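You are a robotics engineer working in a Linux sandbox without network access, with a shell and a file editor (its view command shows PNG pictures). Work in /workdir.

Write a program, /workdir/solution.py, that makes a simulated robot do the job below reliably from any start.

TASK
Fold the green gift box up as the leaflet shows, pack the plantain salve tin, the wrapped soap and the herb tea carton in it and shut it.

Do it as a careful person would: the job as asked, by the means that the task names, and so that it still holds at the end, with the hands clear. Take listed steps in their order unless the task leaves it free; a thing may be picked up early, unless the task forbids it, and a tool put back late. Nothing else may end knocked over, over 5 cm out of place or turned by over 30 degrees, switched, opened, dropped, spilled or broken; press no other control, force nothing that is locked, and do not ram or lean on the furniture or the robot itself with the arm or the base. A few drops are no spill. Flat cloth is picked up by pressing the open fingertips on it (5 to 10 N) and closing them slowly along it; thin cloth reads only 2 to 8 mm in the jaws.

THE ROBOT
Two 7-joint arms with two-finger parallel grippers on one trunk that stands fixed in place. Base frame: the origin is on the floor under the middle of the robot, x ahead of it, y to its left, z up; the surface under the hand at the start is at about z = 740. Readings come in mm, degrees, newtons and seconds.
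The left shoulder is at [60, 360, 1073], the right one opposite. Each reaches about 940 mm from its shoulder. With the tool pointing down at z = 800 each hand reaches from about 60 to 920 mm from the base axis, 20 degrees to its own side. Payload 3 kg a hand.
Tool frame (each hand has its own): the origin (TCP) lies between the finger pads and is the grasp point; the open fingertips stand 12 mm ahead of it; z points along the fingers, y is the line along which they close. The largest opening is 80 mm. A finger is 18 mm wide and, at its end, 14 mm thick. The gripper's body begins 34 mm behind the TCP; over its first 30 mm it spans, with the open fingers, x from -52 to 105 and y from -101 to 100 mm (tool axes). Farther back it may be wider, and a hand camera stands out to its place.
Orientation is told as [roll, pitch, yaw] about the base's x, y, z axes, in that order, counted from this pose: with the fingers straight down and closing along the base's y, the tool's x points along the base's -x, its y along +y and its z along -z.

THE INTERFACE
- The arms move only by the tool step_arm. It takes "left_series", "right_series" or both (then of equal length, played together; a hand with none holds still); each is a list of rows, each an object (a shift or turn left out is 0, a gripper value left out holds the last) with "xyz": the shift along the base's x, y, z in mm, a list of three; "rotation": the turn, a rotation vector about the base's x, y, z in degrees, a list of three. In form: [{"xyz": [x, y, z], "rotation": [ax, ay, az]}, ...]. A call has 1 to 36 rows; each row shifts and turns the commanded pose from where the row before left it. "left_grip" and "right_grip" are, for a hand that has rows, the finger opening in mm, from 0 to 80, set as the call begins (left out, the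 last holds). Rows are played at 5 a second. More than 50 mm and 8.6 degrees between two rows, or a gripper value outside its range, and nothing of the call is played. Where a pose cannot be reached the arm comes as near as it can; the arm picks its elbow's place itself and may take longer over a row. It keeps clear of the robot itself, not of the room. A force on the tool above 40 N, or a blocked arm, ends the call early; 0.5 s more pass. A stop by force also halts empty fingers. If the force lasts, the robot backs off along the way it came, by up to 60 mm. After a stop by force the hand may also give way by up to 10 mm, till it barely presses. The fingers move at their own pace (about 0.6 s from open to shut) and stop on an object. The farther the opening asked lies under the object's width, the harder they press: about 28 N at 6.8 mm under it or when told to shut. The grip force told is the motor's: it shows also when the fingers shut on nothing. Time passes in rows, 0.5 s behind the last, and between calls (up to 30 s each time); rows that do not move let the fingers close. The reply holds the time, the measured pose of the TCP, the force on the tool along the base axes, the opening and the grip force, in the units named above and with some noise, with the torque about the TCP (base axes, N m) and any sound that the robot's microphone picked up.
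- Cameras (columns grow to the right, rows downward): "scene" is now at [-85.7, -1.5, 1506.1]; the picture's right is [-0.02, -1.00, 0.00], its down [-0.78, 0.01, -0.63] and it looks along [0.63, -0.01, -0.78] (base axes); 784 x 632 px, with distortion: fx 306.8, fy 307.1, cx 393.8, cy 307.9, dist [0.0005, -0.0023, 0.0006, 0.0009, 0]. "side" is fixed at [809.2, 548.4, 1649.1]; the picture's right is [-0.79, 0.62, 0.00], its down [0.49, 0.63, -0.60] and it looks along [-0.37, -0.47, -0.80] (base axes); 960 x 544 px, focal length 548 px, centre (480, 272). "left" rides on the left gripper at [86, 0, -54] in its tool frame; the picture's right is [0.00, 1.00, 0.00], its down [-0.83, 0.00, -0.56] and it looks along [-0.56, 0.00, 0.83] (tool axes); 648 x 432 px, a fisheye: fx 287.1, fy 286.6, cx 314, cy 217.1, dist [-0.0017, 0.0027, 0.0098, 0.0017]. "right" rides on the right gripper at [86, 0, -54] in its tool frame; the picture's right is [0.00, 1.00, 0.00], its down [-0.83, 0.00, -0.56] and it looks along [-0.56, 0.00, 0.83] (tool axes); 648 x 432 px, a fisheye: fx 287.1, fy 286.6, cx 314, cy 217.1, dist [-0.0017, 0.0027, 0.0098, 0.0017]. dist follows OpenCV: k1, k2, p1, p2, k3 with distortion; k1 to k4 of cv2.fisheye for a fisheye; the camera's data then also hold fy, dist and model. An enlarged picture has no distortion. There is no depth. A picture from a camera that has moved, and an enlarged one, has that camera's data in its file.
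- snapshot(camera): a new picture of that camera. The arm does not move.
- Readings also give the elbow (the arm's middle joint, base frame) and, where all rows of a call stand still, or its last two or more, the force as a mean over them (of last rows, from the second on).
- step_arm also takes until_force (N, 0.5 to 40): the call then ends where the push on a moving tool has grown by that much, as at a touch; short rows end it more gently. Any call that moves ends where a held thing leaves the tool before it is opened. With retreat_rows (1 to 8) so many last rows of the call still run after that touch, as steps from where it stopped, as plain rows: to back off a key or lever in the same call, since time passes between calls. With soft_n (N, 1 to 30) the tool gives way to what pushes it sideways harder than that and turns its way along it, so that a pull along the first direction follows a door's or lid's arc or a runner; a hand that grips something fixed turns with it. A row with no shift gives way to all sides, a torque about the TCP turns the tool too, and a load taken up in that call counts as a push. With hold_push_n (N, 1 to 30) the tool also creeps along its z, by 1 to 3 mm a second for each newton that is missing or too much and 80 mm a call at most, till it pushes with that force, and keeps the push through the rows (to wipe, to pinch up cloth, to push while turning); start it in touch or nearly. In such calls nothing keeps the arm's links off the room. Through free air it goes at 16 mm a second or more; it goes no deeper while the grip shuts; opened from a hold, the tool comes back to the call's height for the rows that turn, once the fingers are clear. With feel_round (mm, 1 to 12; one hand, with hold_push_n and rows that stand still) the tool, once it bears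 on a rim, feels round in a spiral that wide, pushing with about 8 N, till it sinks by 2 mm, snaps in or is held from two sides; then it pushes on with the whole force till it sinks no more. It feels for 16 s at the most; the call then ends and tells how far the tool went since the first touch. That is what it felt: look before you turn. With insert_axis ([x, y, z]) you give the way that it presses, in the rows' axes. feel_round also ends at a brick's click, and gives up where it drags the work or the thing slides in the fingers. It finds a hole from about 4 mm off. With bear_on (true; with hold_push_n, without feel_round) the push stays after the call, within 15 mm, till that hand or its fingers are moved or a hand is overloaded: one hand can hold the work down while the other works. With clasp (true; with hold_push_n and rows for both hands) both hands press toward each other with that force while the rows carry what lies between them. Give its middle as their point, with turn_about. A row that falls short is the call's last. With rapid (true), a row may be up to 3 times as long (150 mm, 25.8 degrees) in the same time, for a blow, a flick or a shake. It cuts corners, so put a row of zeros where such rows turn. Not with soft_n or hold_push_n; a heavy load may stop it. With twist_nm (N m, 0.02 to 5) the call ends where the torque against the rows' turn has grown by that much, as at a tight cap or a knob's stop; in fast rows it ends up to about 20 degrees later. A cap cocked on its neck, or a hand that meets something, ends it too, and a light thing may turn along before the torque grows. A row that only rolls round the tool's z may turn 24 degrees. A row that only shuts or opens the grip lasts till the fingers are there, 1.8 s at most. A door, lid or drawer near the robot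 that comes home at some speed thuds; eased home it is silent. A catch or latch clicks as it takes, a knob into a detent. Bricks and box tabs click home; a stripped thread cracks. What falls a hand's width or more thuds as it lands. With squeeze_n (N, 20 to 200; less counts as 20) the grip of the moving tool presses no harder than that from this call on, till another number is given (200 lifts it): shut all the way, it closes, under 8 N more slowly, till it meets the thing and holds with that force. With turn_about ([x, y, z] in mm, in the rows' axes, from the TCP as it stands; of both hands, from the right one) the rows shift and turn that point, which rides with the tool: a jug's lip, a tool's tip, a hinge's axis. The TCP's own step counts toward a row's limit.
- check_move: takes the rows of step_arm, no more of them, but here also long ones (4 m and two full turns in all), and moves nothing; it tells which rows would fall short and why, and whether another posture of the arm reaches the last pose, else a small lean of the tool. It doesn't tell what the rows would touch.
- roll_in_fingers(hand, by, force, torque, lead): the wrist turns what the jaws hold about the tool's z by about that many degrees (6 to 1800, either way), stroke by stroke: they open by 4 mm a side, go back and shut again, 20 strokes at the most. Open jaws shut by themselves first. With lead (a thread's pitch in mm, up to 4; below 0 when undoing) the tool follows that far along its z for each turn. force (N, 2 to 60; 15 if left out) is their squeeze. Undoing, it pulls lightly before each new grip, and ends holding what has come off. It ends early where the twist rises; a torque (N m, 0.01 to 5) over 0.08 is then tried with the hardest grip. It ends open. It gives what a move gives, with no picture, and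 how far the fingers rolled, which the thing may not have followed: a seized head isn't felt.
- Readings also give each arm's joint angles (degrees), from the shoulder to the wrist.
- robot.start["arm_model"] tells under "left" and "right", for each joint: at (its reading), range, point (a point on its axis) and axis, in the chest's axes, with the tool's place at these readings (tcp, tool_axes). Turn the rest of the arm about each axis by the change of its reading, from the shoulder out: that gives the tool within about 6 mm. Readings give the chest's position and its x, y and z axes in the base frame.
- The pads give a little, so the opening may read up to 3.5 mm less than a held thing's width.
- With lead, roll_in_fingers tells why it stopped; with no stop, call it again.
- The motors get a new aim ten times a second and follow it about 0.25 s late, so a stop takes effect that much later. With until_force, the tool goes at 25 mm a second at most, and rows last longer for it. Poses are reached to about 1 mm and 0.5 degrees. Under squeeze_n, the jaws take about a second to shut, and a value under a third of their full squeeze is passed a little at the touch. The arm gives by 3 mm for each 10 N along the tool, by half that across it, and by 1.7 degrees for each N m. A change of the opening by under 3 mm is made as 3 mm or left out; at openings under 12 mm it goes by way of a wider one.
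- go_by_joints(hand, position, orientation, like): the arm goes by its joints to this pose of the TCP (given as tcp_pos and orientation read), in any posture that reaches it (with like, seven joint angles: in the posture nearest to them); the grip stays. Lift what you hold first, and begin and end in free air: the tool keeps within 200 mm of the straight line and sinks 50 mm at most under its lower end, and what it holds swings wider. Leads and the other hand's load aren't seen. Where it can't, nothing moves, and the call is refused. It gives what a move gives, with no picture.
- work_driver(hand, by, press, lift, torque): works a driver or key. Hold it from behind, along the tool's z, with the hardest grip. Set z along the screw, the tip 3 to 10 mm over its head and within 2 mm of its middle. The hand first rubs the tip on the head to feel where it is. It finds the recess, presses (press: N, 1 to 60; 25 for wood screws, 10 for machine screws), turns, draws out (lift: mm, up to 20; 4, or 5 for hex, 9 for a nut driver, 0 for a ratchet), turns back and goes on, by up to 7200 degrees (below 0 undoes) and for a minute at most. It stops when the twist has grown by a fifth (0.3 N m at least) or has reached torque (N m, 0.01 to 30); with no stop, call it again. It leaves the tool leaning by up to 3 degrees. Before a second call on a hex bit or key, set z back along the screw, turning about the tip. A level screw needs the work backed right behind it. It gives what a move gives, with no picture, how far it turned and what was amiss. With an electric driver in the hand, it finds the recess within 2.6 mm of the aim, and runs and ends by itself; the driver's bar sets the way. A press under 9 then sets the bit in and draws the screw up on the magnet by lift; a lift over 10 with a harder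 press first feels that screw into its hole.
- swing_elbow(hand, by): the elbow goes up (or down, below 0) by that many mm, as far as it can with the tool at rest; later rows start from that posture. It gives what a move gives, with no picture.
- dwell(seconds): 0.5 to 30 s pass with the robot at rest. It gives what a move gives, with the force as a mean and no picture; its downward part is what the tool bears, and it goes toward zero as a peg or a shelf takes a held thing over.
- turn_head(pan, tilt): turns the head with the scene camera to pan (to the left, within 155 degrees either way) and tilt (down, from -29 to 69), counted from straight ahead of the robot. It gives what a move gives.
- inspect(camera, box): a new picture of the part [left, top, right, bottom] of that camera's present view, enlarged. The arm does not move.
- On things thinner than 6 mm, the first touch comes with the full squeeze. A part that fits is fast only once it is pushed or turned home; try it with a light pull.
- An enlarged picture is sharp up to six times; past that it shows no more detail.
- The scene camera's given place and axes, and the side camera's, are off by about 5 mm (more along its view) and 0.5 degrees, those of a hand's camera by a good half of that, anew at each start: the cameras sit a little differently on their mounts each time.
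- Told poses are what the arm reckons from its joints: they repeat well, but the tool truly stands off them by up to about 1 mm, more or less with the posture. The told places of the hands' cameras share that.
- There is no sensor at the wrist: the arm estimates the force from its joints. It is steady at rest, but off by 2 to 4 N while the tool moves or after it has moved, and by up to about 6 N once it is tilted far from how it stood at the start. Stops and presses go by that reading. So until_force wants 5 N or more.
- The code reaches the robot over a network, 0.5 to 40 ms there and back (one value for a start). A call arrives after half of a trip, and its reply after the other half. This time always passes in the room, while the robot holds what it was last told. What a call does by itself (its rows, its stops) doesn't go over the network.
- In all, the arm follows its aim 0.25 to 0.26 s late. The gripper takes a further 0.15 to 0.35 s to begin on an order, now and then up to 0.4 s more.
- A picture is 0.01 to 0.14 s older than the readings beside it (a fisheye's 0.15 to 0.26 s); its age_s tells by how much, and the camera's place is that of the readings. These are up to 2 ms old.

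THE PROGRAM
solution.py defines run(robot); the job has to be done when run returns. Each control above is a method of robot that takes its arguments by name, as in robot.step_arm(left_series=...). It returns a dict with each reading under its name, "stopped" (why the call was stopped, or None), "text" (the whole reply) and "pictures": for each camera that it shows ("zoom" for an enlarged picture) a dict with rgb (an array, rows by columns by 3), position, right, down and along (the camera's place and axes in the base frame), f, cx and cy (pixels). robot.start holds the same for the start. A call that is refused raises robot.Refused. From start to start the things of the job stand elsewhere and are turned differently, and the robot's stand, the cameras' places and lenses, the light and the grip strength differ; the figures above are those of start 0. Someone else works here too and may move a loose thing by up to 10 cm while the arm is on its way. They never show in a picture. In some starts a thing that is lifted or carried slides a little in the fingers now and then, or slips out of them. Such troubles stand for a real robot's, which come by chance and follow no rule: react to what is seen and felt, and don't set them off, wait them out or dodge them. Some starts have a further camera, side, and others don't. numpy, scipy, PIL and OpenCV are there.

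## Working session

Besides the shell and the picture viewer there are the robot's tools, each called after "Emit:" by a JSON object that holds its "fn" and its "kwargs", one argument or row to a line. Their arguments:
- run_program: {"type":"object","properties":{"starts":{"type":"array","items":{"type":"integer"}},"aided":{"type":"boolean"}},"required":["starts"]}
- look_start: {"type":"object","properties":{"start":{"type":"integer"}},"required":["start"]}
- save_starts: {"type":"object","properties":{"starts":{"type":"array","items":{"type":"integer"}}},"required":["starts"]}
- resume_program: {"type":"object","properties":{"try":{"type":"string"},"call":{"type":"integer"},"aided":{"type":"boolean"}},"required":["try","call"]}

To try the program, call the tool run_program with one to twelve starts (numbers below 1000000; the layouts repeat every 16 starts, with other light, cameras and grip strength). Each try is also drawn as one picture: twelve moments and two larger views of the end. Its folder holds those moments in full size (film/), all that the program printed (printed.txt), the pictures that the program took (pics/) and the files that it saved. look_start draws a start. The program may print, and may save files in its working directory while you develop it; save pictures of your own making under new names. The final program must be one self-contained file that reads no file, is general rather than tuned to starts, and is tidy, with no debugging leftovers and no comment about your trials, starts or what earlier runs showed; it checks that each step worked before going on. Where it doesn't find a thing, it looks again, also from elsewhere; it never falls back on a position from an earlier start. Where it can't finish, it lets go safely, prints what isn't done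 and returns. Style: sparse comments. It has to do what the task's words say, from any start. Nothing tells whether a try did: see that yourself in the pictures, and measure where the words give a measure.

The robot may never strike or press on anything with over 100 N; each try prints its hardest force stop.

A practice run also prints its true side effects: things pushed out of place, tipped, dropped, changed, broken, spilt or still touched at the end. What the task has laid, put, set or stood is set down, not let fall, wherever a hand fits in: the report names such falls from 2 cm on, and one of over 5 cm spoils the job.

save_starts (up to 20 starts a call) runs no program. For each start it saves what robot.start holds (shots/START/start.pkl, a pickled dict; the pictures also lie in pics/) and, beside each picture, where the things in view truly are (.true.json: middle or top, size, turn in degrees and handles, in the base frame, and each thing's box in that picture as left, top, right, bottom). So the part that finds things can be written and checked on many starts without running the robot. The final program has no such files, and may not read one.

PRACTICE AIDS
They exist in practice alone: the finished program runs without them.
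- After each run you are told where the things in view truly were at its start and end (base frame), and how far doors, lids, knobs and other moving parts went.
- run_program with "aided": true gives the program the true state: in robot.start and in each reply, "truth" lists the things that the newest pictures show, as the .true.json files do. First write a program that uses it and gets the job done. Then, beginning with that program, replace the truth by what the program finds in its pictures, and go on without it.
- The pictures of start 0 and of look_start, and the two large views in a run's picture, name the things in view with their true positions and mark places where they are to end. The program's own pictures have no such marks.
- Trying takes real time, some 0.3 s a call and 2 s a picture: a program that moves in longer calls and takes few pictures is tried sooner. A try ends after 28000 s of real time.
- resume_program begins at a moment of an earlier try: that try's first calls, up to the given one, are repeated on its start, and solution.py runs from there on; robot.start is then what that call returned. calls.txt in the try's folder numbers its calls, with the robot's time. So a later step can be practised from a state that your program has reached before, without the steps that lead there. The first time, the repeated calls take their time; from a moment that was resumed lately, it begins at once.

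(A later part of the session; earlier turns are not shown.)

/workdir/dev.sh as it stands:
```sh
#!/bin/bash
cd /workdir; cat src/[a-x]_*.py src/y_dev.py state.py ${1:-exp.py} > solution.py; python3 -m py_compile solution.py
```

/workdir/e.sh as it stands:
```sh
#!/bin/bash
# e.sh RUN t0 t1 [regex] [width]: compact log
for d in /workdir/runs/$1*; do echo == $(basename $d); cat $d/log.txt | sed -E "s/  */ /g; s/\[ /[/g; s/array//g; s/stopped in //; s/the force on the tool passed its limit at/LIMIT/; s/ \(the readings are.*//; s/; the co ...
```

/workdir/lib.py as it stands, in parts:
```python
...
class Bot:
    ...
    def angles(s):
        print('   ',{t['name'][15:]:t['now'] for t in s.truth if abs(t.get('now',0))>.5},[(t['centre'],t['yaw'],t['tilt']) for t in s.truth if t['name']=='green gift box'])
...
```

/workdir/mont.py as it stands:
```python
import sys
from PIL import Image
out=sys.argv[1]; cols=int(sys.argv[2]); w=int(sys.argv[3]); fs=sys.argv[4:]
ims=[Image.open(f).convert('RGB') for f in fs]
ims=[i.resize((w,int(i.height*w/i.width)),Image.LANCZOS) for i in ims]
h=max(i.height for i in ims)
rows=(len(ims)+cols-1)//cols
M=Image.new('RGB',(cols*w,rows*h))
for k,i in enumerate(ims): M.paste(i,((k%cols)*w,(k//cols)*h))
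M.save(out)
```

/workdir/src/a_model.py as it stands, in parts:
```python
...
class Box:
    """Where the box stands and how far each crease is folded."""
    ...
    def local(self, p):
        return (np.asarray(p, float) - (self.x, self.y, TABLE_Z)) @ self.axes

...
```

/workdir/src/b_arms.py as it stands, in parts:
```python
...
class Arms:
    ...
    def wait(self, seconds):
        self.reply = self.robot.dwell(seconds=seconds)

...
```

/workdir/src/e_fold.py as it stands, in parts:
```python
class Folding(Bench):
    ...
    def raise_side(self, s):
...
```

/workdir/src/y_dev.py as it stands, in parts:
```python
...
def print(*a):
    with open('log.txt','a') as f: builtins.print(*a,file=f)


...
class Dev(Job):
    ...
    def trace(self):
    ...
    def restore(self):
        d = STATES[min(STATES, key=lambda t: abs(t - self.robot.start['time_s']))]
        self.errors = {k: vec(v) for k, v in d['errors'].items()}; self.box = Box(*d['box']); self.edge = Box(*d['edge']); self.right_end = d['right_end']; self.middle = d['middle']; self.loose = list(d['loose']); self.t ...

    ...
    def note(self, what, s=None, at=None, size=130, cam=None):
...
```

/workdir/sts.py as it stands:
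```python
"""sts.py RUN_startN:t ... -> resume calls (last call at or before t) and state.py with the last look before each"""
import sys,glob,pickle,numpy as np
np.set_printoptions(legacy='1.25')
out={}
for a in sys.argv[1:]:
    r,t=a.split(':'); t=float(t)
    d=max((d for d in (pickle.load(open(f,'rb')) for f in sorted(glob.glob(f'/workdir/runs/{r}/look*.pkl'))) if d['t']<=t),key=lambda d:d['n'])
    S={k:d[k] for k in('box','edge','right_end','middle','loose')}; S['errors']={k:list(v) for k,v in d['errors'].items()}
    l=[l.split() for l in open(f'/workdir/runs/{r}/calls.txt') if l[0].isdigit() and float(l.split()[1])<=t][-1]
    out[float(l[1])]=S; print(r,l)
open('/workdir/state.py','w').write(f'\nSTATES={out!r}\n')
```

```bash
cd /workdir && for s in 0 1 2 4 5 11; do echo -n "$s: "; ./e.sh 067_start$s/ 150 600 "back=" 400 | sed -E 's/^\[[0-9.]+\] (#[0-9]+|[a-z 0-9]+).*back=([0-9\/]+).*/\1=\2/' | tr '\n' ';'; echo; done;  ./e.sh 067_start2 380 472 . 200
```

```text
0: == calls.txt;== film;== film.png;== log.txt;== look007.pkl;== look013.pkl;== look017.pkl;== look021.pkl;== look027.pkl;== look029.pkl;== look030.pkl;== look033.pkl;== look036.pkl;== look039.pkl;== look048.pkl;== look051.pkl;== look054.pkl;== look064.pkl;== look069.pkl;== look076.pkl;== look083.pkl;== look088.pkl;== look090.pkl;== look093.pkl;== look096.pkl;== pics;== printed.txt;== solution.py;
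1: == calls.txt;== film;== film.png;== log.txt;== look007.pkl;== look013.pkl;== look019.pkl;== look025.pkl;== look029.pkl;== look033.pkl;== look039.pkl;== look041.pkl;== look042.pkl;== look045.pkl;== look048.pkl;== look051.pkl;== look060.pkl;== look063.pkl;== look072.pkl;== look077.pkl;== look084.pkl;== look091.pkl;== look097.pkl;== look102.pkl;== look104.pkl;== look107.pkl;== look110.pkl;== pics;== printed.txt;== solution.py;
2: == calls.txt;== film;== film.png;== log.txt;== look007.pkl;== look013.pkl;== look019.pkl;== look025.pkl;== look029.pkl;== look033.pkl;== look039.pkl;== look041.pkl;== look042.pkl;== look045.pkl;== look048.pkl;== look051.pkl;== look062.pkl;== look065.pkl;== look074.pkl;== look079.pkl;== look086.pkl;== look093.pkl;== look099.pkl;== look104.pkl;== look106.pkl;== look109.pkl;== look112.pkl;== pics;== printed.txt;== solution.py;
4: == calls.txt;== film;== film.png;== log.txt;== look007.pkl;== look013.pkl;== look019.pkl;== look025.pkl;== look031.pkl;== look035.pkl;== look039.pkl;== look043.pkl;== look049.pkl;== look051.pkl;== look052.pkl;== look055.pkl;== look058.pkl;== look061.pkl;== look070.pkl;== look073.pkl;== look082.pkl;== look087.pkl;== look094.pkl;== look101.pkl;== look106.pkl;== look108.pkl;== look111.pkl;== look114.pkl;== pics;== printed.txt;== solution.py;
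5: == calls.txt;== film;== film.png;== log.txt;== look007.pkl;== look013.pkl;== look019.pkl;== look025.pkl;== look029.pkl;== look033.pkl;== look039.pkl;== look041.pkl;== look042.pkl;== look045.pkl;== look048.pkl;== look051.pkl;== look060.pkl;== look063.pkl;== look072.pkl;== look077.pkl;== look084.pkl;== look091.pkl;== look096.pkl;== look098.pkl;== look101.pkl;== look104.pkl;== look107.pkl;== look108.pkl;== look109.pkl;== pics;== printed.txt;== solution.py;
11: == calls.txt;== film;== film.png;== log.txt;== look007.pkl;== look013.pkl;== look019.pkl;== look023.pkl;== look027.pkl;== look031.pkl;== look037.pkl;== look039.pkl;== look040.pkl;== look043.pkl;== look046.pkl;== look049.pkl;== look059.pkl;== look062.pkl;== look074.pkl;== look079.pkl;== look082.pkl;== look089.pkl;== look096.pkl;== look101.pkl;== look103.pkl;== look106.pkl;== look107.pkl;== look108.pkl;== look109.pkl;== look110.pkl;== look111.pkl;== look112.pkl;== look113.pkl;== pics;== printed.txt;== solution.py;
== 067_start2
[380] ears in: l p[-82.3 1.2 13.8] e[-6.3 1.2 2.8] F[-17.1 1.6 2.5] g52.4 beL=133 feL=131 front=83 back=85 box[2.1 -1.5 1. ] yaw-1.7 tilt0
[392.6] #48 Box(438.0,52.9,-88.5) sh0.98 [-0. -0.1 0.5] front=83 back=84 lid=4/5 feL=77/77 beL=79/78 feR=81 beR=79
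[416.4] ! ['raise_side:871'] row 6 (left hand): LIMIT 40 N (the readings
[417] down: r p[183.8 -36.1 38.9] e[-0.2 -0.1 -0.2] F[-1.7 0.7 -1. ] g0.0 innerR=5 front=78 feL=77 topR=6 outerR=25 beL=78 back=80 box[-1.1 0. 2. ] yaw0.5 tilt0
[428] up: r p[89.7 -36.7 98.8] e[-0.5 -0.7 0.1] F[-1. -0.3 1.4] g0.0 front=90 feR=90 outerR=90 beR=90 box[-0. 1. 2.] yaw0.5 tilt0
[445.3] #51 Box(438.6,53.1,-88.5) sh0.98 [0.6 0.1 -0.5] front=84 back=79 lid=5/5 feL=77/77 beL=79/78 feR=81 beR=79 outerR=50
[461] holding: l p[-60.6 -53.9 33.7] e[-0.6 -1.5 5.4] F[0. -3.2 15.9] g2.9 innerR=1 topR=1 outerR=48 back=78 box[0. -1.6 1. ] yaw0.5 tilt0
[466] up: r p[139. -8.7 105.8] e[0.7 0.3 0.6] F[-1. -0.7 -2. ] g49.9 innerR=3 topR=4 outerR=85 beR=88 box[0.1 -0.6 2. ] yaw0.5 tilt0
[471] over: r p[82.5 -9.1 41.9] e[-0.3 -0.1 1.7] F[-0.2 0. 4.5] g50.1 topR=73 innerR=52 outerR=90 beR=94 box[0.1 -0.6 2. ] yaw0.5 tilt0cat: /workdir/runs/067_start0/calls.txt/log.txt: Not a directory
cat: /workdir/runs/067_start0/film/log.txt: No such file or directory
cat: /workdir/runs/067_start0/film.png/log.txt: Not a directory
cat: /workdir/runs/067_start0/log.txt/log.txt: Not a directory
cat: /workdir/runs/067_start0/look007.pkl/log.txt: Not a directory
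cat: /workdir/runs/067_start0/look013.pkl/log.txt: Not a directory
cat: /workdir/runs/067_start0/look017.pkl/log.txt: Not a directory
cat: /workdir/runs/067_start0/look021.pkl/log.txt: Not a directory
cat: /workdir/runs/067_start0/look027.pkl/log.txt: Not a directory
cat: /workdir/runs/067_start0/look029.pkl/log.txt: Not a directory
cat: /workdir/runs/067_start0/look030.pkl/log.txt: Not a directory
cat: /workdir/runs/067_start0/look033.pkl/log.txt: Not a directory
cat: /workdir/runs/067_start0/look036.pkl/log.txt: Not a directory
cat: /workdir/runs/067_start0/look039.pkl/log.txt: Not a directory
cat: /workdir/runs/067_start0/look048.pkl/log.txt: Not a directory
cat: /workdir/runs/067_start0/look051.pkl/log.txt: Not a directory
cat: /workdir/runs/067_start0/look054.pkl/log.txt: Not a directory
cat: /workdir/runs/067_start0/look064.pkl/log.txt: Not a directory
cat: /workdir/runs/067_start0/look069.pkl/log.txt: Not a directory
cat: /workdir/runs/067_start0/look076.pkl/log.txt: Not a directory
cat: /workdir/runs/067_start0/look083.pkl/log.txt: Not a directory
cat: /workdir/runs/067_start0/look088.pkl/log.txt: Not a directory
cat: /workdir/runs/067_start0/look090.pkl/log.txt: Not a directory
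cat: /workdir/runs/067_start0/look093.pkl/log.txt: Not a directory
cat: /workdir/runs/067_start0/look096.pkl/log.txt: Not a directory
cat: /workdir/runs/067_start0/pics/log.txt: No such file or directory
cat: /workdir/runs/067_start0/printed.txt/log.txt: Not a directory
cat: /workdir/runs/067_start0/solution.py/log.txt: Not a directory
cat: /workdir/runs/067_start1/calls.txt/log.txt: Not a directory
cat: /workdir/runs/067_start1/film/log.txt: No such file or directory
cat: /workdir/runs/067_start1/film.png/log.txt: Not a directory
cat: /workdir/runs/067_start1/log.txt/log.txt: Not a directory
cat: /workdir/runs/067_start1/look007.pkl/log.txt: Not a directory
cat: /workdir/runs/067_start1/look013.pkl/log.txt: Not a directory
cat: /workdir/runs/067_start1/look019.pkl/log.txt: Not a directory
cat: /workdir/runs/067_start1/look025.pkl/log.txt: Not a directory
cat: /workdir/runs/067_start1/look029.pkl/log.txt: Not a directory
cat: /workdir/runs/067_start1/look033.pkl/log.txt: Not a directory
cat: /workdir/runs/067_start1/look039.pkl/log.txt: Not a directory
cat: /workdir/runs/067_start1/look041.pkl/log.txt: Not a directory
cat: /workdir/runs/067_start1/look042.pkl/log.txt: Not a directory
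cat: /workdir/runs/067_start1/look045.pkl/log.txt: Not a directory
cat: /workdir/runs/067_start1/look048.pkl/log.txt: Not a directory
cat: /workdir/runs/067_start1/look051.pkl/log.txt: Not a directory
cat: /workdir/runs/067_start1/look060.pkl/log.txt: Not a directory
cat: /workdir/runs/067_start1/look063.pkl/log.txt: Not a directory
cat: /workdir/runs/067_start1/look072.pkl/log.txt: Not a directory
cat: /workdir/runs/067_start1/look077.pkl/log.txt: Not a directory
cat: /workdir/runs/067_start1/look084.pkl/log.txt: Not a directory
cat: /workdir/runs/067_start1/look091.pkl/log.txt: Not a directory
cat: /workdir/runs/067_start1/look097.pkl/log.txt: Not a directory
cat: /workdir/runs/067_start1/look102.pkl/log.txt: Not a directory
cat: /workdir/runs/067_start1/look104.pkl/log.txt: Not a directory
cat: /workdir/runs/067_start1/look107.pkl/log.txt: Not a directory
cat: /workdir/runs/067_start1/look110.pkl/log.txt: Not a directory
cat: /workdir/runs/067_start1/pics/log.txt: No such file or directory
cat: /workdir/runs/067_start1/printed.txt/log.txt: Not a directory
cat: /workdir/runs/067_start1/solution.py/log.txt: Not a directory
cat: /workdir/runs/067_start2/calls.txt/log.txt: Not a directory
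cat: /workdir/runs/067_start2/film/log.txt: No such file or directory
cat: /workdir/runs/067_start2/film.png/log.txt: Not a directory
cat: /workdir/runs/067_start2/log.txt/log.txt: Not a directory
cat: /workdir/runs/067_start2/look007.pkl/log.txt: Not a directory
cat: /workdir/runs/067_start2/look013.pkl/log.txt: Not a directory
cat: /workdir/runs/067_start2/look019.pkl/log.txt: Not a directory
cat: /workdir/runs/067_start2/look025.pkl/log.txt: Not a directory
cat: /workdir/runs/067_start2/look029.pkl/log.txt: Not a directory
cat: /workdir/runs/067_start2/look033.pkl/log.txt: Not a directory
cat: /workdir/runs/067_start2/look039.pkl/log.txt: Not a directory
cat: /workdir/runs/067_start2/look041.pkl/log.txt: Not a directory
cat: /workdir/runs/067_start2/look042.pkl/log.txt: Not a directory
cat: /workdir/runs/067_start2/look045.pkl/log.txt: Not a directory
cat: /workdir/runs/067_start2/look048.pkl/log.txt: Not a directory
cat: /workdir/runs/067_start2/look051.pkl/log.txt: Not a directory
cat: /workdir/runs/067_start2/look062.pkl/log.txt: Not a directory
cat: /workdir/runs/067_start2/look065.pkl/log.txt: Not a directory
cat: /workdir/runs/067_start2/look074.pkl/log.txt: Not a directory
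cat: /workdir/runs/067_start2/look079.pkl/log.txt: Not a directory
cat: /workdir/runs/067_start2/look086.pkl/log.txt: Not a directory
cat: /workdir/runs/067_start2/look093.pkl/log.txt: Not a directory
cat: /workdir/runs/067_start2/look099.pkl/log.txt: Not a directory
cat: /workdir/runs/067_start2/look104.pkl/log.txt: Not a directory
cat: /workdir/runs/067_start2/look106.pkl/log.txt: Not a directory
cat: /workdir/runs/067_start2/look109.pkl/log.txt: Not a directory
cat: /workdir/runs/067_start2/look112.pkl/log.txt: Not a directory
cat: /workdir/runs/067_start2/pics/log.txt: No such file or directory
cat: /workdir/runs/067_start2/printed.txt/log.txt: Not a directory
cat: /workdir/runs/067_start2/solution.py/log.txt: Not a directory
cat: /workdir/runs/067_start4/calls.txt/log.txt: Not a directory
cat: /workdir/runs/067_start4/film/log.txt: No such file or directory
cat: /workdir/runs/067_start4/film.png/log.txt: Not a directory
cat: /workdir/runs/067_start4/log.txt/log.txt: Not a directory
cat: /workdir/runs/067_start4/look007.pkl/log.txt: Not a directory
cat: /workdir/runs/067_start4/look013.pkl/log.txt: Not a directory
cat: /workdir/runs/067_start4/look019.pkl/log.txt: Not a directory
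cat: /workdir/runs/067_start4/look025.pkl/log.txt: Not a directory
cat: /workdir/runs/067_start4/look031.pkl/log.txt: Not a directory
cat: /workdir/runs/067_start4/look035.pkl/log.txt: Not a directory
cat: /workdir/runs/067_start4/look039.pkl/log.txt: Not a directory
cat: /workdir/runs/067_start4/look043.pkl/log.txt: Not a directory
cat: /workdir/runs/067_start4/look049.pkl/log.txt: Not a directory
cat: /workdir/runs/067_start4/look051.pkl/log.txt: Not a directory
cat: /workdir/runs/067_start4/look052.pkl/log.txt: Not a directory
cat: /workdir/runs/067_start4/look055.pkl/log.txt: Not a directory
cat: /workdir/runs/067_start4/look058.pkl/log.txt: Not a directory
cat: /workdir/runs/067_start4/look061.pkl/log.txt: Not a directory
cat: /workdir/runs/067_start4/look070.pkl/log.txt: Not a directory
cat: /workdir/runs/067_start4/look073.pkl/log.txt: Not a directory
cat: /workdir/runs/067_start4/look082.pkl/log.txt: Not a directory
cat: /workdir/runs/067_start4/look087.pkl/log.txt: Not a directory
cat: /workdir/runs/067_start4/look094.pkl/log.txt: Not a directory
cat: /workdir/runs/067_start4/look101.pkl/log.txt: Not a directory
cat: /workdir/runs/067_start4/look106.pkl/log.txt: Not a directory
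cat: /workdir/runs/067_start4/look108.pkl/log.txt: Not a directory
cat: /workdir/runs/067_start4/look111.pkl/log.txt: Not a directory
cat: /workdir/runs/067_start4/look114.pkl/log.txt: Not a directory
cat: /workdir/runs/067_start4/pics/log.txt: No such file or directory
cat: /workdir/runs/067_start4/printed.txt/log.txt: Not a directory
cat: /workdir/runs/067_start4/solution.py/log.txt: Not a directory
cat: /workdir/runs/067_start5/calls.txt/log.txt: Not a directory
cat: /workdir/runs/067_start5/film/log.txt: No such file or directory
cat: /workdir/runs/067_start5/film.png/log.txt: Not a directory
cat: /workdir/runs/067_start5/log.txt/log.txt: Not a directory
cat: /workdir/runs/067_start5/look007.pkl/log.txt: Not a directory
cat: /workdir/runs/067_start5/look013.pkl/log.txt: Not a directory
cat: /workdir/runs/067_start5/look019.pkl/log.txt: Not a directory
cat: /workdir/runs/067_start5/look025.pkl/log.txt: Not a directory
cat: /workdir/runs/067_start5/look029.pkl/log.txt: Not a directory
cat: /workdir/runs/067_start5/look033.pkl/log.txt: Not a directory
cat: /workdir/runs/067_start5/look039.pkl/log.txt: Not a directory
cat: /workdir/runs/067_start5/look041.pkl/log.txt: Not a directory
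cat: /workdir/runs/067_start5/look042.pkl/log.txt: Not a directory
cat: /workdir/runs/067_start5/look045.pkl/log.txt: Not a directory
cat: /workdir/runs/067_start5/look048.pkl/log.txt: Not a directory
cat: /workdir/runs/067_start5/look051.pkl/log.txt: Not a directory
cat: /workdir/runs/067_start5/look060.pkl/log.txt: Not a directory
cat: /workdir/runs/067_start5/look063.pkl/log.txt: Not a directory
cat: /workdir/runs/067_start5/look072.pkl/log.txt: Not a directory
cat: /workdir/runs/067_start5/look077.pkl/log.txt: Not a directory
cat: /workdir/runs/067_start5/look084.pkl/log.txt: Not a directory
cat: /workdir/runs/067_start5/look091.pkl/log.txt: Not a directory
cat: /workdir/runs/067_start5/look096.pkl/log.txt: Not a directory
cat: /workdir/runs/067_start5/look098.pkl/log.txt: Not a directory
cat: /workdir/runs/067_start5/look101.pkl/log.txt: Not a directory
cat: /workdir/runs/067_start5/look104.pkl/log.txt: Not a directory
cat: /workdir/runs/067_start5/look107.pkl/log.txt: Not a directory
cat: /workdir/runs/067_start5/look108.pkl/log.txt: Not a directory
cat: /workdir/runs/067_start5/look109.pkl/log.txt: Not a directory
cat: /workdir/runs/067_start5/pics/log.txt: No such file or directory
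cat: /workdir/runs/067_start5/printed.txt/log.txt: Not a directory
cat: /workdir/runs/067_start5/solution.py/log.txt: Not a directory
cat: /workdir/runs/067_start11/calls.txt/log.txt: Not a directory
cat: /workdir/runs/067_start11/film/log.txt: No such file or directory
cat: /workdir/runs/067_start11/film.png/log.txt: Not a directory
cat: /workdir/runs/067_start11/log.txt/log.txt: Not a directory
cat: /workdir/runs/067_start11/look007.pkl/log.txt: Not a directory
cat: /workdir/runs/067_start11/look013.pkl/log.txt: Not a directory
cat: /workdir/runs/067_start11/look019.pkl/log.txt: Not a directory
cat: /workdir/runs/067_start11/look023.pkl/log.txt: Not a directory
cat: /workdir/runs/067_start11/look027.pkl/log.txt: Not a directory
cat: /workdir/runs/067_start11/look031.pkl/log.txt: Not a directory
cat: /workdir/runs/067_start11/look037.pkl/log.txt: Not a directory
cat: /workdir/runs/067_start11/look039.pkl/log.txt: Not a directory
cat: /workdir/runs/067_start11/look040.pkl/log.txt: Not a directory
cat: /workdir/runs/067_start11/look043.pkl/log.txt: Not a directory
cat: /workdir/runs/067_start11/look046.pkl/log.txt: Not a directory
cat: /workdir/runs/067_start11/look049.pkl/log.txt: Not a directory
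cat: /workdir/runs/067_start11/look059.pkl/log.txt: Not a directory
cat: /workdir/runs/067_start11/look062.pkl/log.txt: Not a directory
cat: /workdir/runs/067_start11/look074.pkl/log.txt: Not a directory
cat: /workdir/runs/067_start11/look079.pkl/log.txt: Not a directory
cat: /workdir/runs/067_start11/look082.pkl/log.txt: Not a directory
cat: /workdir/runs/067_start11/look089.pkl/log.txt: Not a directory
cat: /workdir/runs/067_start11/look096.pkl/log.txt: Not a directory
cat: /workdir/runs/067_start11/look101.pkl/log.txt: Not a directory
cat: /workdir/runs/067_start11/look103.pkl/log.txt: Not a directory
cat: /workdir/runs/067_start11/look106.pkl/log.txt: Not a directory
cat: /workdir/runs/067_start11/look107.pkl/log.txt: Not a directory
cat: /workdir/runs/067_start11/look108.pkl/log.txt: Not a directory
cat: /workdir/runs/067_start11/look109.pkl/log.txt: Not a directory
cat: /workdir/runs/067_start11/look110.pkl/log.txt: Not a directory
cat: /workdir/runs/067_start11/look111.pkl/log.txt: Not a directory
cat: /workdir/runs/067_start11/look112.pkl/log.txt: Not a directory
cat: /workdir/runs/067_start11/look113.pkl/log.txt: Not a directory
cat: /workdir/runs/067_start11/pics/log.txt: No such file or directory
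cat: /workdir/runs/067_start11/printed.txt/log.txt: Not a directory
cat: /workdir/runs/067_start11/solution.py/log.txt: Not a directory
```

```bash
cd /workdir && sed -i 's|for d in /workdir/runs/$1\*; do|P=/workdir/runs/${1%/}; [ -d $P ] \|\| P="$P*"; for d in $P; do|' e.sh && for s in 0 1 2 4 5 11; do ./e.sh 067_start$s 150 560 "back=" 400 2>&1 | sed -E 's/^\[[0-9.]+\] (#[0-9]+|[a-z 0-9]+).*back=([0-9\/]+).*/\1=\2/' | tr '\n' ';' | cut -c1-260; echo; done
```

```text
== 067_start0;back held=149;#29=89;#30=86;back ear=92;ears in=88;#33=86;back ear=91;ears in=88;#36=86;down=84;#39=83;holding=82;width 38=84;width 26=85;pressed=88;#48=88;#51=88;

== 067_start1;back held=148;#41=88;#42=84;back ear=92;ears in=88;#45=86;back ear=90;ears in=87;#48=85;down=84;up=82;#51=81;pressed=83;#60=87;down=88;

== 067_start2;back held=144;#41=85;#42=80;back ear=89;ears in=85;#45=84;back ear=89;ears in=85;#48=84;down=80;#51=79;holding=78;width 38=79;pressed=81;pressed=82;#62=87/88;down=88;

== 067_start4;back held=148;#51=88;#52=83;back ear=92;ears in=87;#55=86;back ear=90;ears in=87;#58=86;down=84;#61=82;holding=81;width 38=83;

== 067_start5;back held=149;#41=89;#42=85;back ear=92;ears in=87;#45=86;back ear=91;ears in=88;#48=86;down=84;#51=82;holding=82;width 38=84;width 26=86;pressed=88;#60=87;

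== 067_start11;back held=149;#39=89;#40=85;back ear=92;ears in=89;#43=88;back ear=91;ears in=89;#46=87;down=84;up=82;#49=81;#59=87;down=88;
```

```bash
cd /workdir && ./e.sh 067 0 400 "back held|front held" 260; cat z.sh; ls runs/067_start2/pics/*zoom.png | sed -n '41p'
```

```text
== 067_start0
[115] front held: r p[28.2 -22.5 28.1] e[0.2 -2.8 3.3] F[3.1 -8.1 6.6] g0.0 front=142 feR=-17 feL=-17 box[0.3 2.4 1. ] yaw-0.3 tilt0
[214] back held: l p[-28.6 14.5 25.3] e[1.4 3.7 5.6] F[-3. 6.7 13.1] g49.9 back=149 lid=6 beR=-30 beL=-30 front=83 box[-0.9 -8.5 1. ] yaw-0.5 tilt0
== 067_start1
[157] front held: r p[28.1 -22.5 29.1] e[0.1 -2.7 4.3] F[2.2 -7.9 6.9] g0.0 front=140 feR=-11 feL=-11 box[0.9 0.4 1. ] yaw-0.0 tilt0
[257] back held: l p[-31.2 14.4 24.9] e[-1.2 3.5 5.2] F[-0.7 4.6 11.6] g50.0 back=148 beR=-28 lid=8 beL=-28 front=82 box[1.2 -9.4 1. ] yaw0.9 tilt0
== 067_start11
[153] front held: r p[27.4 -21.1 29.6] e[-0.6 -1.4 4.8] F[0.4 -5.7 9.4] g0.0 front=140 feR=-12 feL=-12 box[0.3 2.1 1. ] yaw0.0 tilt0
[250] back held: l p[-30.3 13. 25.1] e[-0.3 2.1 5.4] F[-1.8 4.5 12.2] g50.4 back=149 beR=-32 lid=6 beL=-32 front=82 box[0.1 -9. 1. ] yaw-1.2 tilt0
== 067_start2
[153] front held: r p[27.3 -22.2 29.1] e[-0.7 -2.5 4.3] F[-0. -7.7 10.9] g0.0 front=140 feR=-10 feL=-10 box[1.9 2.9 1. ] yaw0.5 tilt0
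[252] back held: l p[-31.9 13.2 22.4] e[-1.9 2.3 2.7] F[-0.3 1.9 8.8] g49.5 wingR=3 back=144 beR=-18 beL=-18 lid=9 front=82 box[3.9 -18.2 1. ] yaw0.4 tilt0
== 067_start4
[206] front held: r p[27.6 -21.8 29.7] e[-0.4 -2. 5. ] F[1.7 -8.9 10.5] g0.0 front=141 feR=-12 feL=-12 box[1.3 2.1 1. ] yaw0.2 tilt0
[305] back held: l p[-29. 12.8 25.3] e[1. 1.9 5.6] F[-3.5 3.9 10.6] g49.9 wingR=1 back=148 beR=-28 lid=7 beL=-28 front=82 box[1.4 -11.2 1. ] yaw0.1 tilt0
== 067_start5
[162] front held: r p[26.1 -21.8 28.8] e[-1.9 -2.1 4. ] F[0.6 -7.6 10. ] g0.0 front=143 feR=-18 feL=-18 box[1.7 1.2 1. ] yaw-0.2 tilt0
[259] back held: l p[-30.8 14.3 25.2] e[-0.8 3.4 5.5] F[-1.8 3.8 12.8] g50.1 back=149 beR=-31 lid=6 beL=-31 front=83 box[0.5 -8.1 1. ] yaw-1.3 tilt0
#!/bin/bash
# z.sh run cols width sed-range
cd /workdir; python3 mont.py v/a.png $2 $3 $(ls runs/$1*/pics/*zoom.png | sed -n "${4:-1,\$p}")
runs/067_start2/pics/188_zoom.png
```

```bash
cd /workdir && python3 mont.py v/a.png 2 600 runs/067_start2/pics/188_zoom.png $(ls runs/067_start5/pics/*zoom.png | sed -n '105p')
```

```text
(no output)
```

View /workdir/v/a.png

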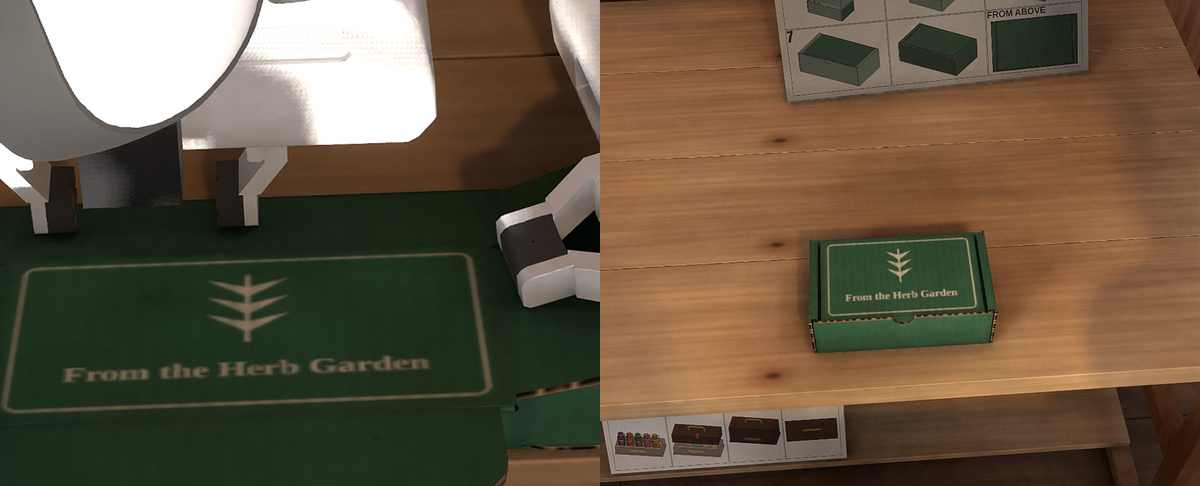

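```bash
cd /workdir && ./e.sh 067_start5 260 420 "#4[0-9] Box" 120; python3 sts.py 067_start5:402; cat > exp.py <<'EOF'

def main(j,A):
    j.restore(); j.peeking=True
    for _ in range(3):
        j.note('wait',None,(0,0,50),240); print(j.angles['back']); A.wait(15)
    j.trace()
    j.loose += [('outer',1)]
    j.raise_side(1)
EOF
./dev.sh
```

```text
== 067_start5
[273.5] #41 Box(412.7,3.2,273.2) sh0.98 [0.7 0.2 0.2] front=84 back=89 lid=8 feL=-4 beL=-16/-14 feR=-5/-6 beR=-16/-14
[297.2] #42 Box(442.3,7.2,-85.8) sh0.99 [0.3 0.2 0.2] front=85 back=85 lid=7 feL=-4/-6 beL=-16/-14 feR=-5/-6 beR=-16/-14
[348.7] #45 Box(442.8,8.0,-85.5) sh0.99 [-0.2 -0. 0.5] front=81 back=86 lid=6 feL=-4/-6 beL=-16/-14 feR=79/80 beR=82
[401.5] #48 Box(441.4,6.9,-86.5) sh0.99 [0.4 -0.1 0.5] front=85 back=86 lid=6 feL=81/80 beL=82/82 feR=79 beR=82/82
067_start5 ['231', '401.5', 's', 'inspect']
```

Emit:
{"fn": "resume_program", "kwargs": {
  "try": "067_start5",
  "call": 230,
  "aided": true
}}

```text
start 5: the program crashed; ended at 403 s after 4 calls; force stops 1, the hardest at 40 N; side effects: none; picture: runs/070_start5/film.png
truly, at the start (base frame, mm): green gift box middle [497.0, 36.0, 741.0], turned -107.0 degrees; plantain salve tin middle [661.0, 233.0, 749.0], turned 105.0 degrees; green gift box inside top [501.0, 35.0, 743.0], turned -107.0 degrees; wrapped soap middle [765.0, 247.0, 749.0], turned -108.0 degrees; herb tea carton middle [661.0, -198.0, 749.0], turned 42.0 degrees; green gift box right lid wing middle [622.0, -109.0, 741.0], turned to 0.0 degrees (shut 90.0, open 0.0); green gift box right back ear middle [541.0, -95.0, 741.0], turned to 0.0 degrees (shut 90.0, open 0.0); green gift box left inner wall middle [551.0, 213.0, 741.0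], turned to 0.0 degrees (shut 90.0, open 0.0); green gift box right inner wall middle [444.0, -141.0, 741.0], turned to 0.0 degrees (shut 90.0, open 0.0); green gift box left wall top middle [542.0, 184.0, 741.0], turned to 0.0 degrees (shut 90.0, open 0.0); green gift box right wall top middle [453.0, -111.0, 741.0], turned to 0.0 degrees (shut 90.0, open 0.0); green gift box right outer wall middle [462.0, -81.0, 741.0], turned to -0.0 degrees (shut 90.0, open 0.0); green gift box left outer wall middle [533.0, 153.0, 741.0], turned to -0.0 degrees (shut 90.0, open 0.0); green gift box left back ear middle [606.0, 121.0, 741.0], turned to 0.0 degrees (shut 90.0, open 0.0); green gift box lid middle [651.0, -10.0, 741.0], turned to -0.0 degrees (shut 90.0, open 0.0); green gift box tuck flap middle [723.0, -32.0, 741.0], turned to -0.0 degrees (shut 90.0, open 0.0)
truly, at the end (base frame, mm): green gift box middle [441.0, 7.0, 741.0], turned -87.0 degrees; plantain salve tin middle [546.0, 340.0, 749.0], turned 105.0 degrees; green gift box inside top [445.0, 7.0, 743.0], turned -87.0 degrees; wrapped soap middle [661.0, 347.0, 749.0], turned 2.0 degrees; herb tea carton middle [538.0, -313.0, 749.0], turned 0.0 degrees; green gift box left lid wing middle [489.0, 112.0, 850.0], turned to 0.0 degrees (shut 90.0, open 0.0); green gift box left inner wall middle [430.0, 191.0, 742.0], turned to 0.2 degrees (shut 90.0, open 0.0); green gift box right inner wall middle [453.0, -178.0, 742.0], turned to -0.0 degrees (shut 90.0, open 0.0); green gift box right lid wing middle [501.0, -93.0, 850.0], turned to 1.4 degrees (shut 90.0, open 0.0); green gift box left wall top middle [432.0, 160.0, 742.0], turned to 0.2 degrees (shut 90.0, open 0.0); green gift box right wall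 top middle [451.0, -147.0, 742.0], turned to 0.0 degrees (shut 90.0, open 0.0); green gift box left outer wall middle [434.0, 128.0, 742.0], turned to 0.0 degrees (shut 90.0, open 0.0); green gift box left back ear middle [467.0, 101.0, 770.0], turned to 82.3 degrees (shut 90.0, open 0.0); green gift box right outer wall middle [449.0, -115.0, 742.0], turned to 0.0 degrees (shut 90.0, open 0.0); green gift box left front ear middle [403.0, 98.0, 771.0], turned to 79.9 degrees (shut 90.0, open 0.0); green gift box right back ear middle [478.0, -84.0, 770.0], turned to 82.0 degrees (shut 90.0, open 0.0)
truly, parts that move: green gift box right lid wing turns from 90 (shut) to 0 (open) degrees: 0 at the start, 0 to 8.5 on the way, 1.4 at the end; green gift box right back ear turns from 90 (shut) to 0 (open) degrees: 0 at the start, -31.3 to 139.5 on the way, 82 at the end; green gift box left inner wall turns from 90 (shut) to 0 (open) degrees: 0 at the start, 0 to 0.4 on the way, 0.2 at the end; green gift box right inner wall turns from 90 (shut) to 0 (open) degrees: 0 at the start, 0 to 0 on the way, -0 at the end; green gift box left wall top turns from 90 (shut) to 0 (open) degrees: 0 at the start, 0 to 0.3 on the way, 0.2 at the end; green gift box right wall top turns from 90 (shut) to 0 (open) degrees: 0 at the start, 0 to 0 on the way, 0 at the end; green gift box right outer wall turns from 90 (shut) to 0 (open) degrees: -0 at the start, -0 to 0.3 on the way, 0 at the end; green gift box left outer wall turns from 90 (shut) to 0 (open) degrees: -0 at the start, -0.9 to 2.9 on the way, 0 at the end
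Traceback (most recent call last):
  File "solution.py", line 1345, in run
    main(j, j.arms)
    ~~~~^^^^^^^^^^^
  File "solution.py", line 1356, in main
    j.note('wait',None,(0,0,50),240); print(j.angles['back']); A.wait(15)
                                            ~~~~~~~~^^^^^^^^
KeyError: 'back'
```

```bash
cd /workdir && ./e.sh 070 0 9999 . 170
```

```text
== 070_start5
[402] wait: wingR=1 beL=82 feL=80 beR=82 box[-0.1 -0.4 1. ] yaw-0.5 tilt0
```

```bash
cd /workdir && cat > exp.py <<'EOF'

def main(j,A):
    j.restore(); j.peeking=True
    note=j.note
    def n2(*a,**k):
        note(*a,**k)
        T={x['name']:x for x in j.truth}; g=T.get('green gift box')
        if g:
            B=Box(*g['centre'][:2],g['yaw']); print('      wingY',[round(B.local(x['centre'])[1]) for n,x in T.items() if 'wing' in n])
    j.note=n2
    for _ in range(3):
        j.note('wait',None,(0,0,50),240); A.wait(15)
    j.trace()
    j.raise_side(1)
EOF
./dev.sh
```

```text
(no output)
```

Emit:
{"fn": "resume_program", "kwargs": {
  "try": "067_start5",
  "call": 230,
  "aided": true
}}

```text
start 5: the program ran to its end; ended at 491 s after 42 calls; force stops 0; side effects: none; picture: runs/071_start5/film.png
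truly, at the start (base frame, mm): green gift box middle [497.0, 36.0, 741.0], turned -107.0 degrees; plantain salve tin middle [661.0, 233.0, 749.0], turned 105.0 degrees; green gift box inside top [501.0, 35.0, 743.0], turned -107.0 degrees; wrapped soap middle [765.0, 247.0, 749.0], turned -108.0 degrees; herb tea carton middle [661.0, -198.0, 749.0], turned 42.0 degrees; green gift box right lid wing middle [622.0, -109.0, 741.0], turned to 0.0 degrees (shut 90.0, open 0.0); green gift box right back ear middle [541.0, -95.0, 741.0], turned to 0.0 degrees (shut 90.0, open 0.0); green gift box left inner wall middle [551.0, 213.0, 741.0], turned to 0.0 degrees (shut 90.0, open 0.0); green gift box right inner wall middle [444.0, -141.0, 741.0], turned to 0.0 degrees (shut 90.0, open 0.0); green gift box left wall top middle [542.0, 184.0, 741.0], turned to 0.0 degrees (shut 90.0, open 0.0); green gift box right wall top middle [453.0, -111.0, 741.0], turned to 0.0 degrees (shut 90.0, open 0.0); green gift box right outer wall middle [462.0, -81.0, 741.0], turned to -0.0 degrees (shut 90.0, open 0.0); green gift box left outer wall middle [533.0, 153.0, 741.0], turned to -0.0 degrees (shut 90.0, open 0.0); green gift box left back ear middle [606.0, 121.0, 741.0], turned to 0.0 degrees (shut 90.0, open 0.0); green gift box lid middle [651.0, -10.0, 741.0], turned to -0.0 degrees (shut 90.0, open 0.0); green gift box tuck flap middle [723.0, -32.0, 741.0], turned to -0.0 degrees (shut 90.0, open 0.0)
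truly, at the end (base frame, mm): green gift box middle [440.0, 6.0, 741.0], turned -87.0 degrees; plantain salve tin middle [546.0, 340.0, 749.0], turned 105.0 degrees; green gift box inside top [444.0, 6.0, 743.0], turned -87.0 degrees; wrapped soap middle [661.0, 347.0, 749.0], turned 2.0 degrees; herb tea carton middle [538.0, -313.0, 749.0], turned 0.0 degrees; green gift box right inner wall middle [448.0, -146.0, 812.0], turned to 1.4 degrees (shut 90.0, open 0.0); green gift box right wall top middle [447.0, -126.0, 788.0], turned to 1.4 degrees (shut 90.0, open 0.0); green gift box right outer wall middle [446.0, -106.0, 763.0], turned to 49.4 degrees (shut 90.0, open 0.0); green gift box right front ear middle [413.0, -89.0, 771.0], turned to 81.5 degrees (shut 90.0, open 0.0); green gift box left lid wing middle [494.0, 112.0, 850.0], turned to 0.0 degrees (shut 90.0, open 0.0); green gift box left inner wall middle [429.0, 191.0, 742.0], turned to 0.1 degrees (shut 90.0, open 0.0); green gift box right back ear middle [478.0, -85.0, 771.0], turned to 82.0 degrees (shut 90.0, open 0.0); green gift box left wall top middle [431.0, 160.0, 742.0], turned to 0.2 degrees (shut 90.0, open 0.0); green gift box right lid wing middle [505.0, -93.0, 850.0], turned to 1.4 degrees (shut 90.0, open 0.0); green gift box left outer wall middle [433.0, 128.0, 742.0], turned to 0.4 degrees (shut 90.0, open 0.0); green gift box left front ear middle [402.0, 98.0, 771.0], turned to 79.9 degrees (shut 90.0, open 0.0)
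truly, parts that move: green gift box right lid wing turns from 90 (shut) to 0 (open) degrees: 0 at the start, 0 to 1.4 on the way, 1.4 at the end; green gift box right back ear turns from 90 (shut) to 0 (open) degrees: 0 at the start, 0 to 89.9 on the way, 82 at the end; green gift box left inner wall turns from 90 (shut) to 0 (open) degrees: 0 at the start, 0 to 0.2 on the way, 0.1 at the end; green gift box right inner wall turns from 90 (shut) to 0 (open) degrees: 0 at the start, 0 to 5.6 on the way, 1.4 at the end; green gift box left wall top turns from 90 (shut) to 0 (open) degrees: 0 at the start, 0 to 0.2 on the way, 0.2 at the end; green gift box right wall top turns from 90 (shut) to 0 (open) degrees: 0 at the start, 0 to 6.6 on the way, 1.4 at the end; green gift box right outer wall turns from 90 (shut) to 0 (open) degrees: -0 at the start, -0 to 90.4 on the way, 49.4 at the end; green gift box left outer wall turns from 90 (shut) to 0 (open) degrees: -0 at the start, -0 to 0.4 on the way, 0.4 at the end
```

```bash
cd /workdir && ./e.sh 071 0 9999 . 300 | sed -E 's/F\[[^]]*\]//g; s/(fe|be|inner|top)[LR]=[-0-9]+ //g; s/yaw.*tilt/t/' | tr '\n' ' ' | sed 's/ \[\([0-9]*\)\] /\n\1 /g'
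```

```text
== 071_start5
402 wait: wingR=1 box[-0.1 -0.4 1. ] t0  wingY [53, 55]
418 wait: box[-0.1 -0.4 1. ] t0  wingY [53, 55]
434 wait: box[-0.1 -0.4 1. ] t0  wingY [53, 55]
453 stand_by:623 l[-248 -6 151] r[409 14 240]: lid=6 front=84 back=86 box[-0.1 -0.4 1. ] t0  wingY
53 [458] raise_side:862 l[-249 -7 151] r[250 -36 40]: box[-0.1 -0.4 1. ] t0  wingY [53, 55]
461 grip_front:748 l[-45 -85 42] r[250 -36 40]: box[-0.1 -0.4 1. ] t0  wingY
 [462] grip_front:749 l[-46 -55 33] r[250 -36 39]: box[-0.1 -0.4 1. ] t0  wingY
53 [464] grip_front:750 l[-46 -55 34] r[250 -36 39]: front=90 back=85 box[-0.3 -2.4 2. ] t0  wingY
58 [466] raise_side:868 l[-46 -62 117] r[249 -36 39]: front=62 box[-0.4 -4.3 70. ] t17  wingY
 [467] raise_side:869 l[-46 -62 117] r[194 -36 39]: box[-0.4 -4.3 70. ] t17  wingY
 [468] raise_side:870 l[-46 -62 82] r[194 -36 39]: outerR=5 box[-0.4 -4.3 35. ] t17  wingY
 [470] raise_side:871 l[-46 -61 33] r[184 -36 39]: front=78 outerR=25 box[-0.2 -1.4 1. ] t0  wingY
 [470] down: r p[183.8 -35.5 39.1] e[-0.2 0.5 0.1]  g0.0  wingY
 [474] raise_side:873 l[-46 -61 33] r[90 -36 99]: outerR=90 back=83 box[-0.2 -1.4 2. ] t0  wingY
59 [475] raise_side:874 l[-46 -54 34] r[90 -36 99]: front=90 box[0.8 -1.4 2. ] t0  wingY
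61 [481] up: r p[90. -35.8 99. ] e[-0.2 0.2 0.4]  g0.0  wingY
61 [483] raise_side:877 l[-46 -54 34] r[178 -36 50]: outerR=50 box[0.8 -1.4 2. ] t0  wingY
 [484] raise_side:878 l[-46 -54 34] r[248 -35 51]: box[0.8 -1.4 2. ] t0  wingY
59 [487] free_front:776 l[-46 -54 34] r[247 -35 50]: front=84 box[0.8 -1.4 1. ] t0  wingY
59 [489] free_front:778 l[-126 -119 74] r[248 -35 50]: box[0.8 -1.4 1. ] t0  wingY
59 [491] stand_by:623 l[-249 -7 151] r[248 -35 51]: box[0.8 -1.4 1. ] t0  wingY [59, 60] 
```

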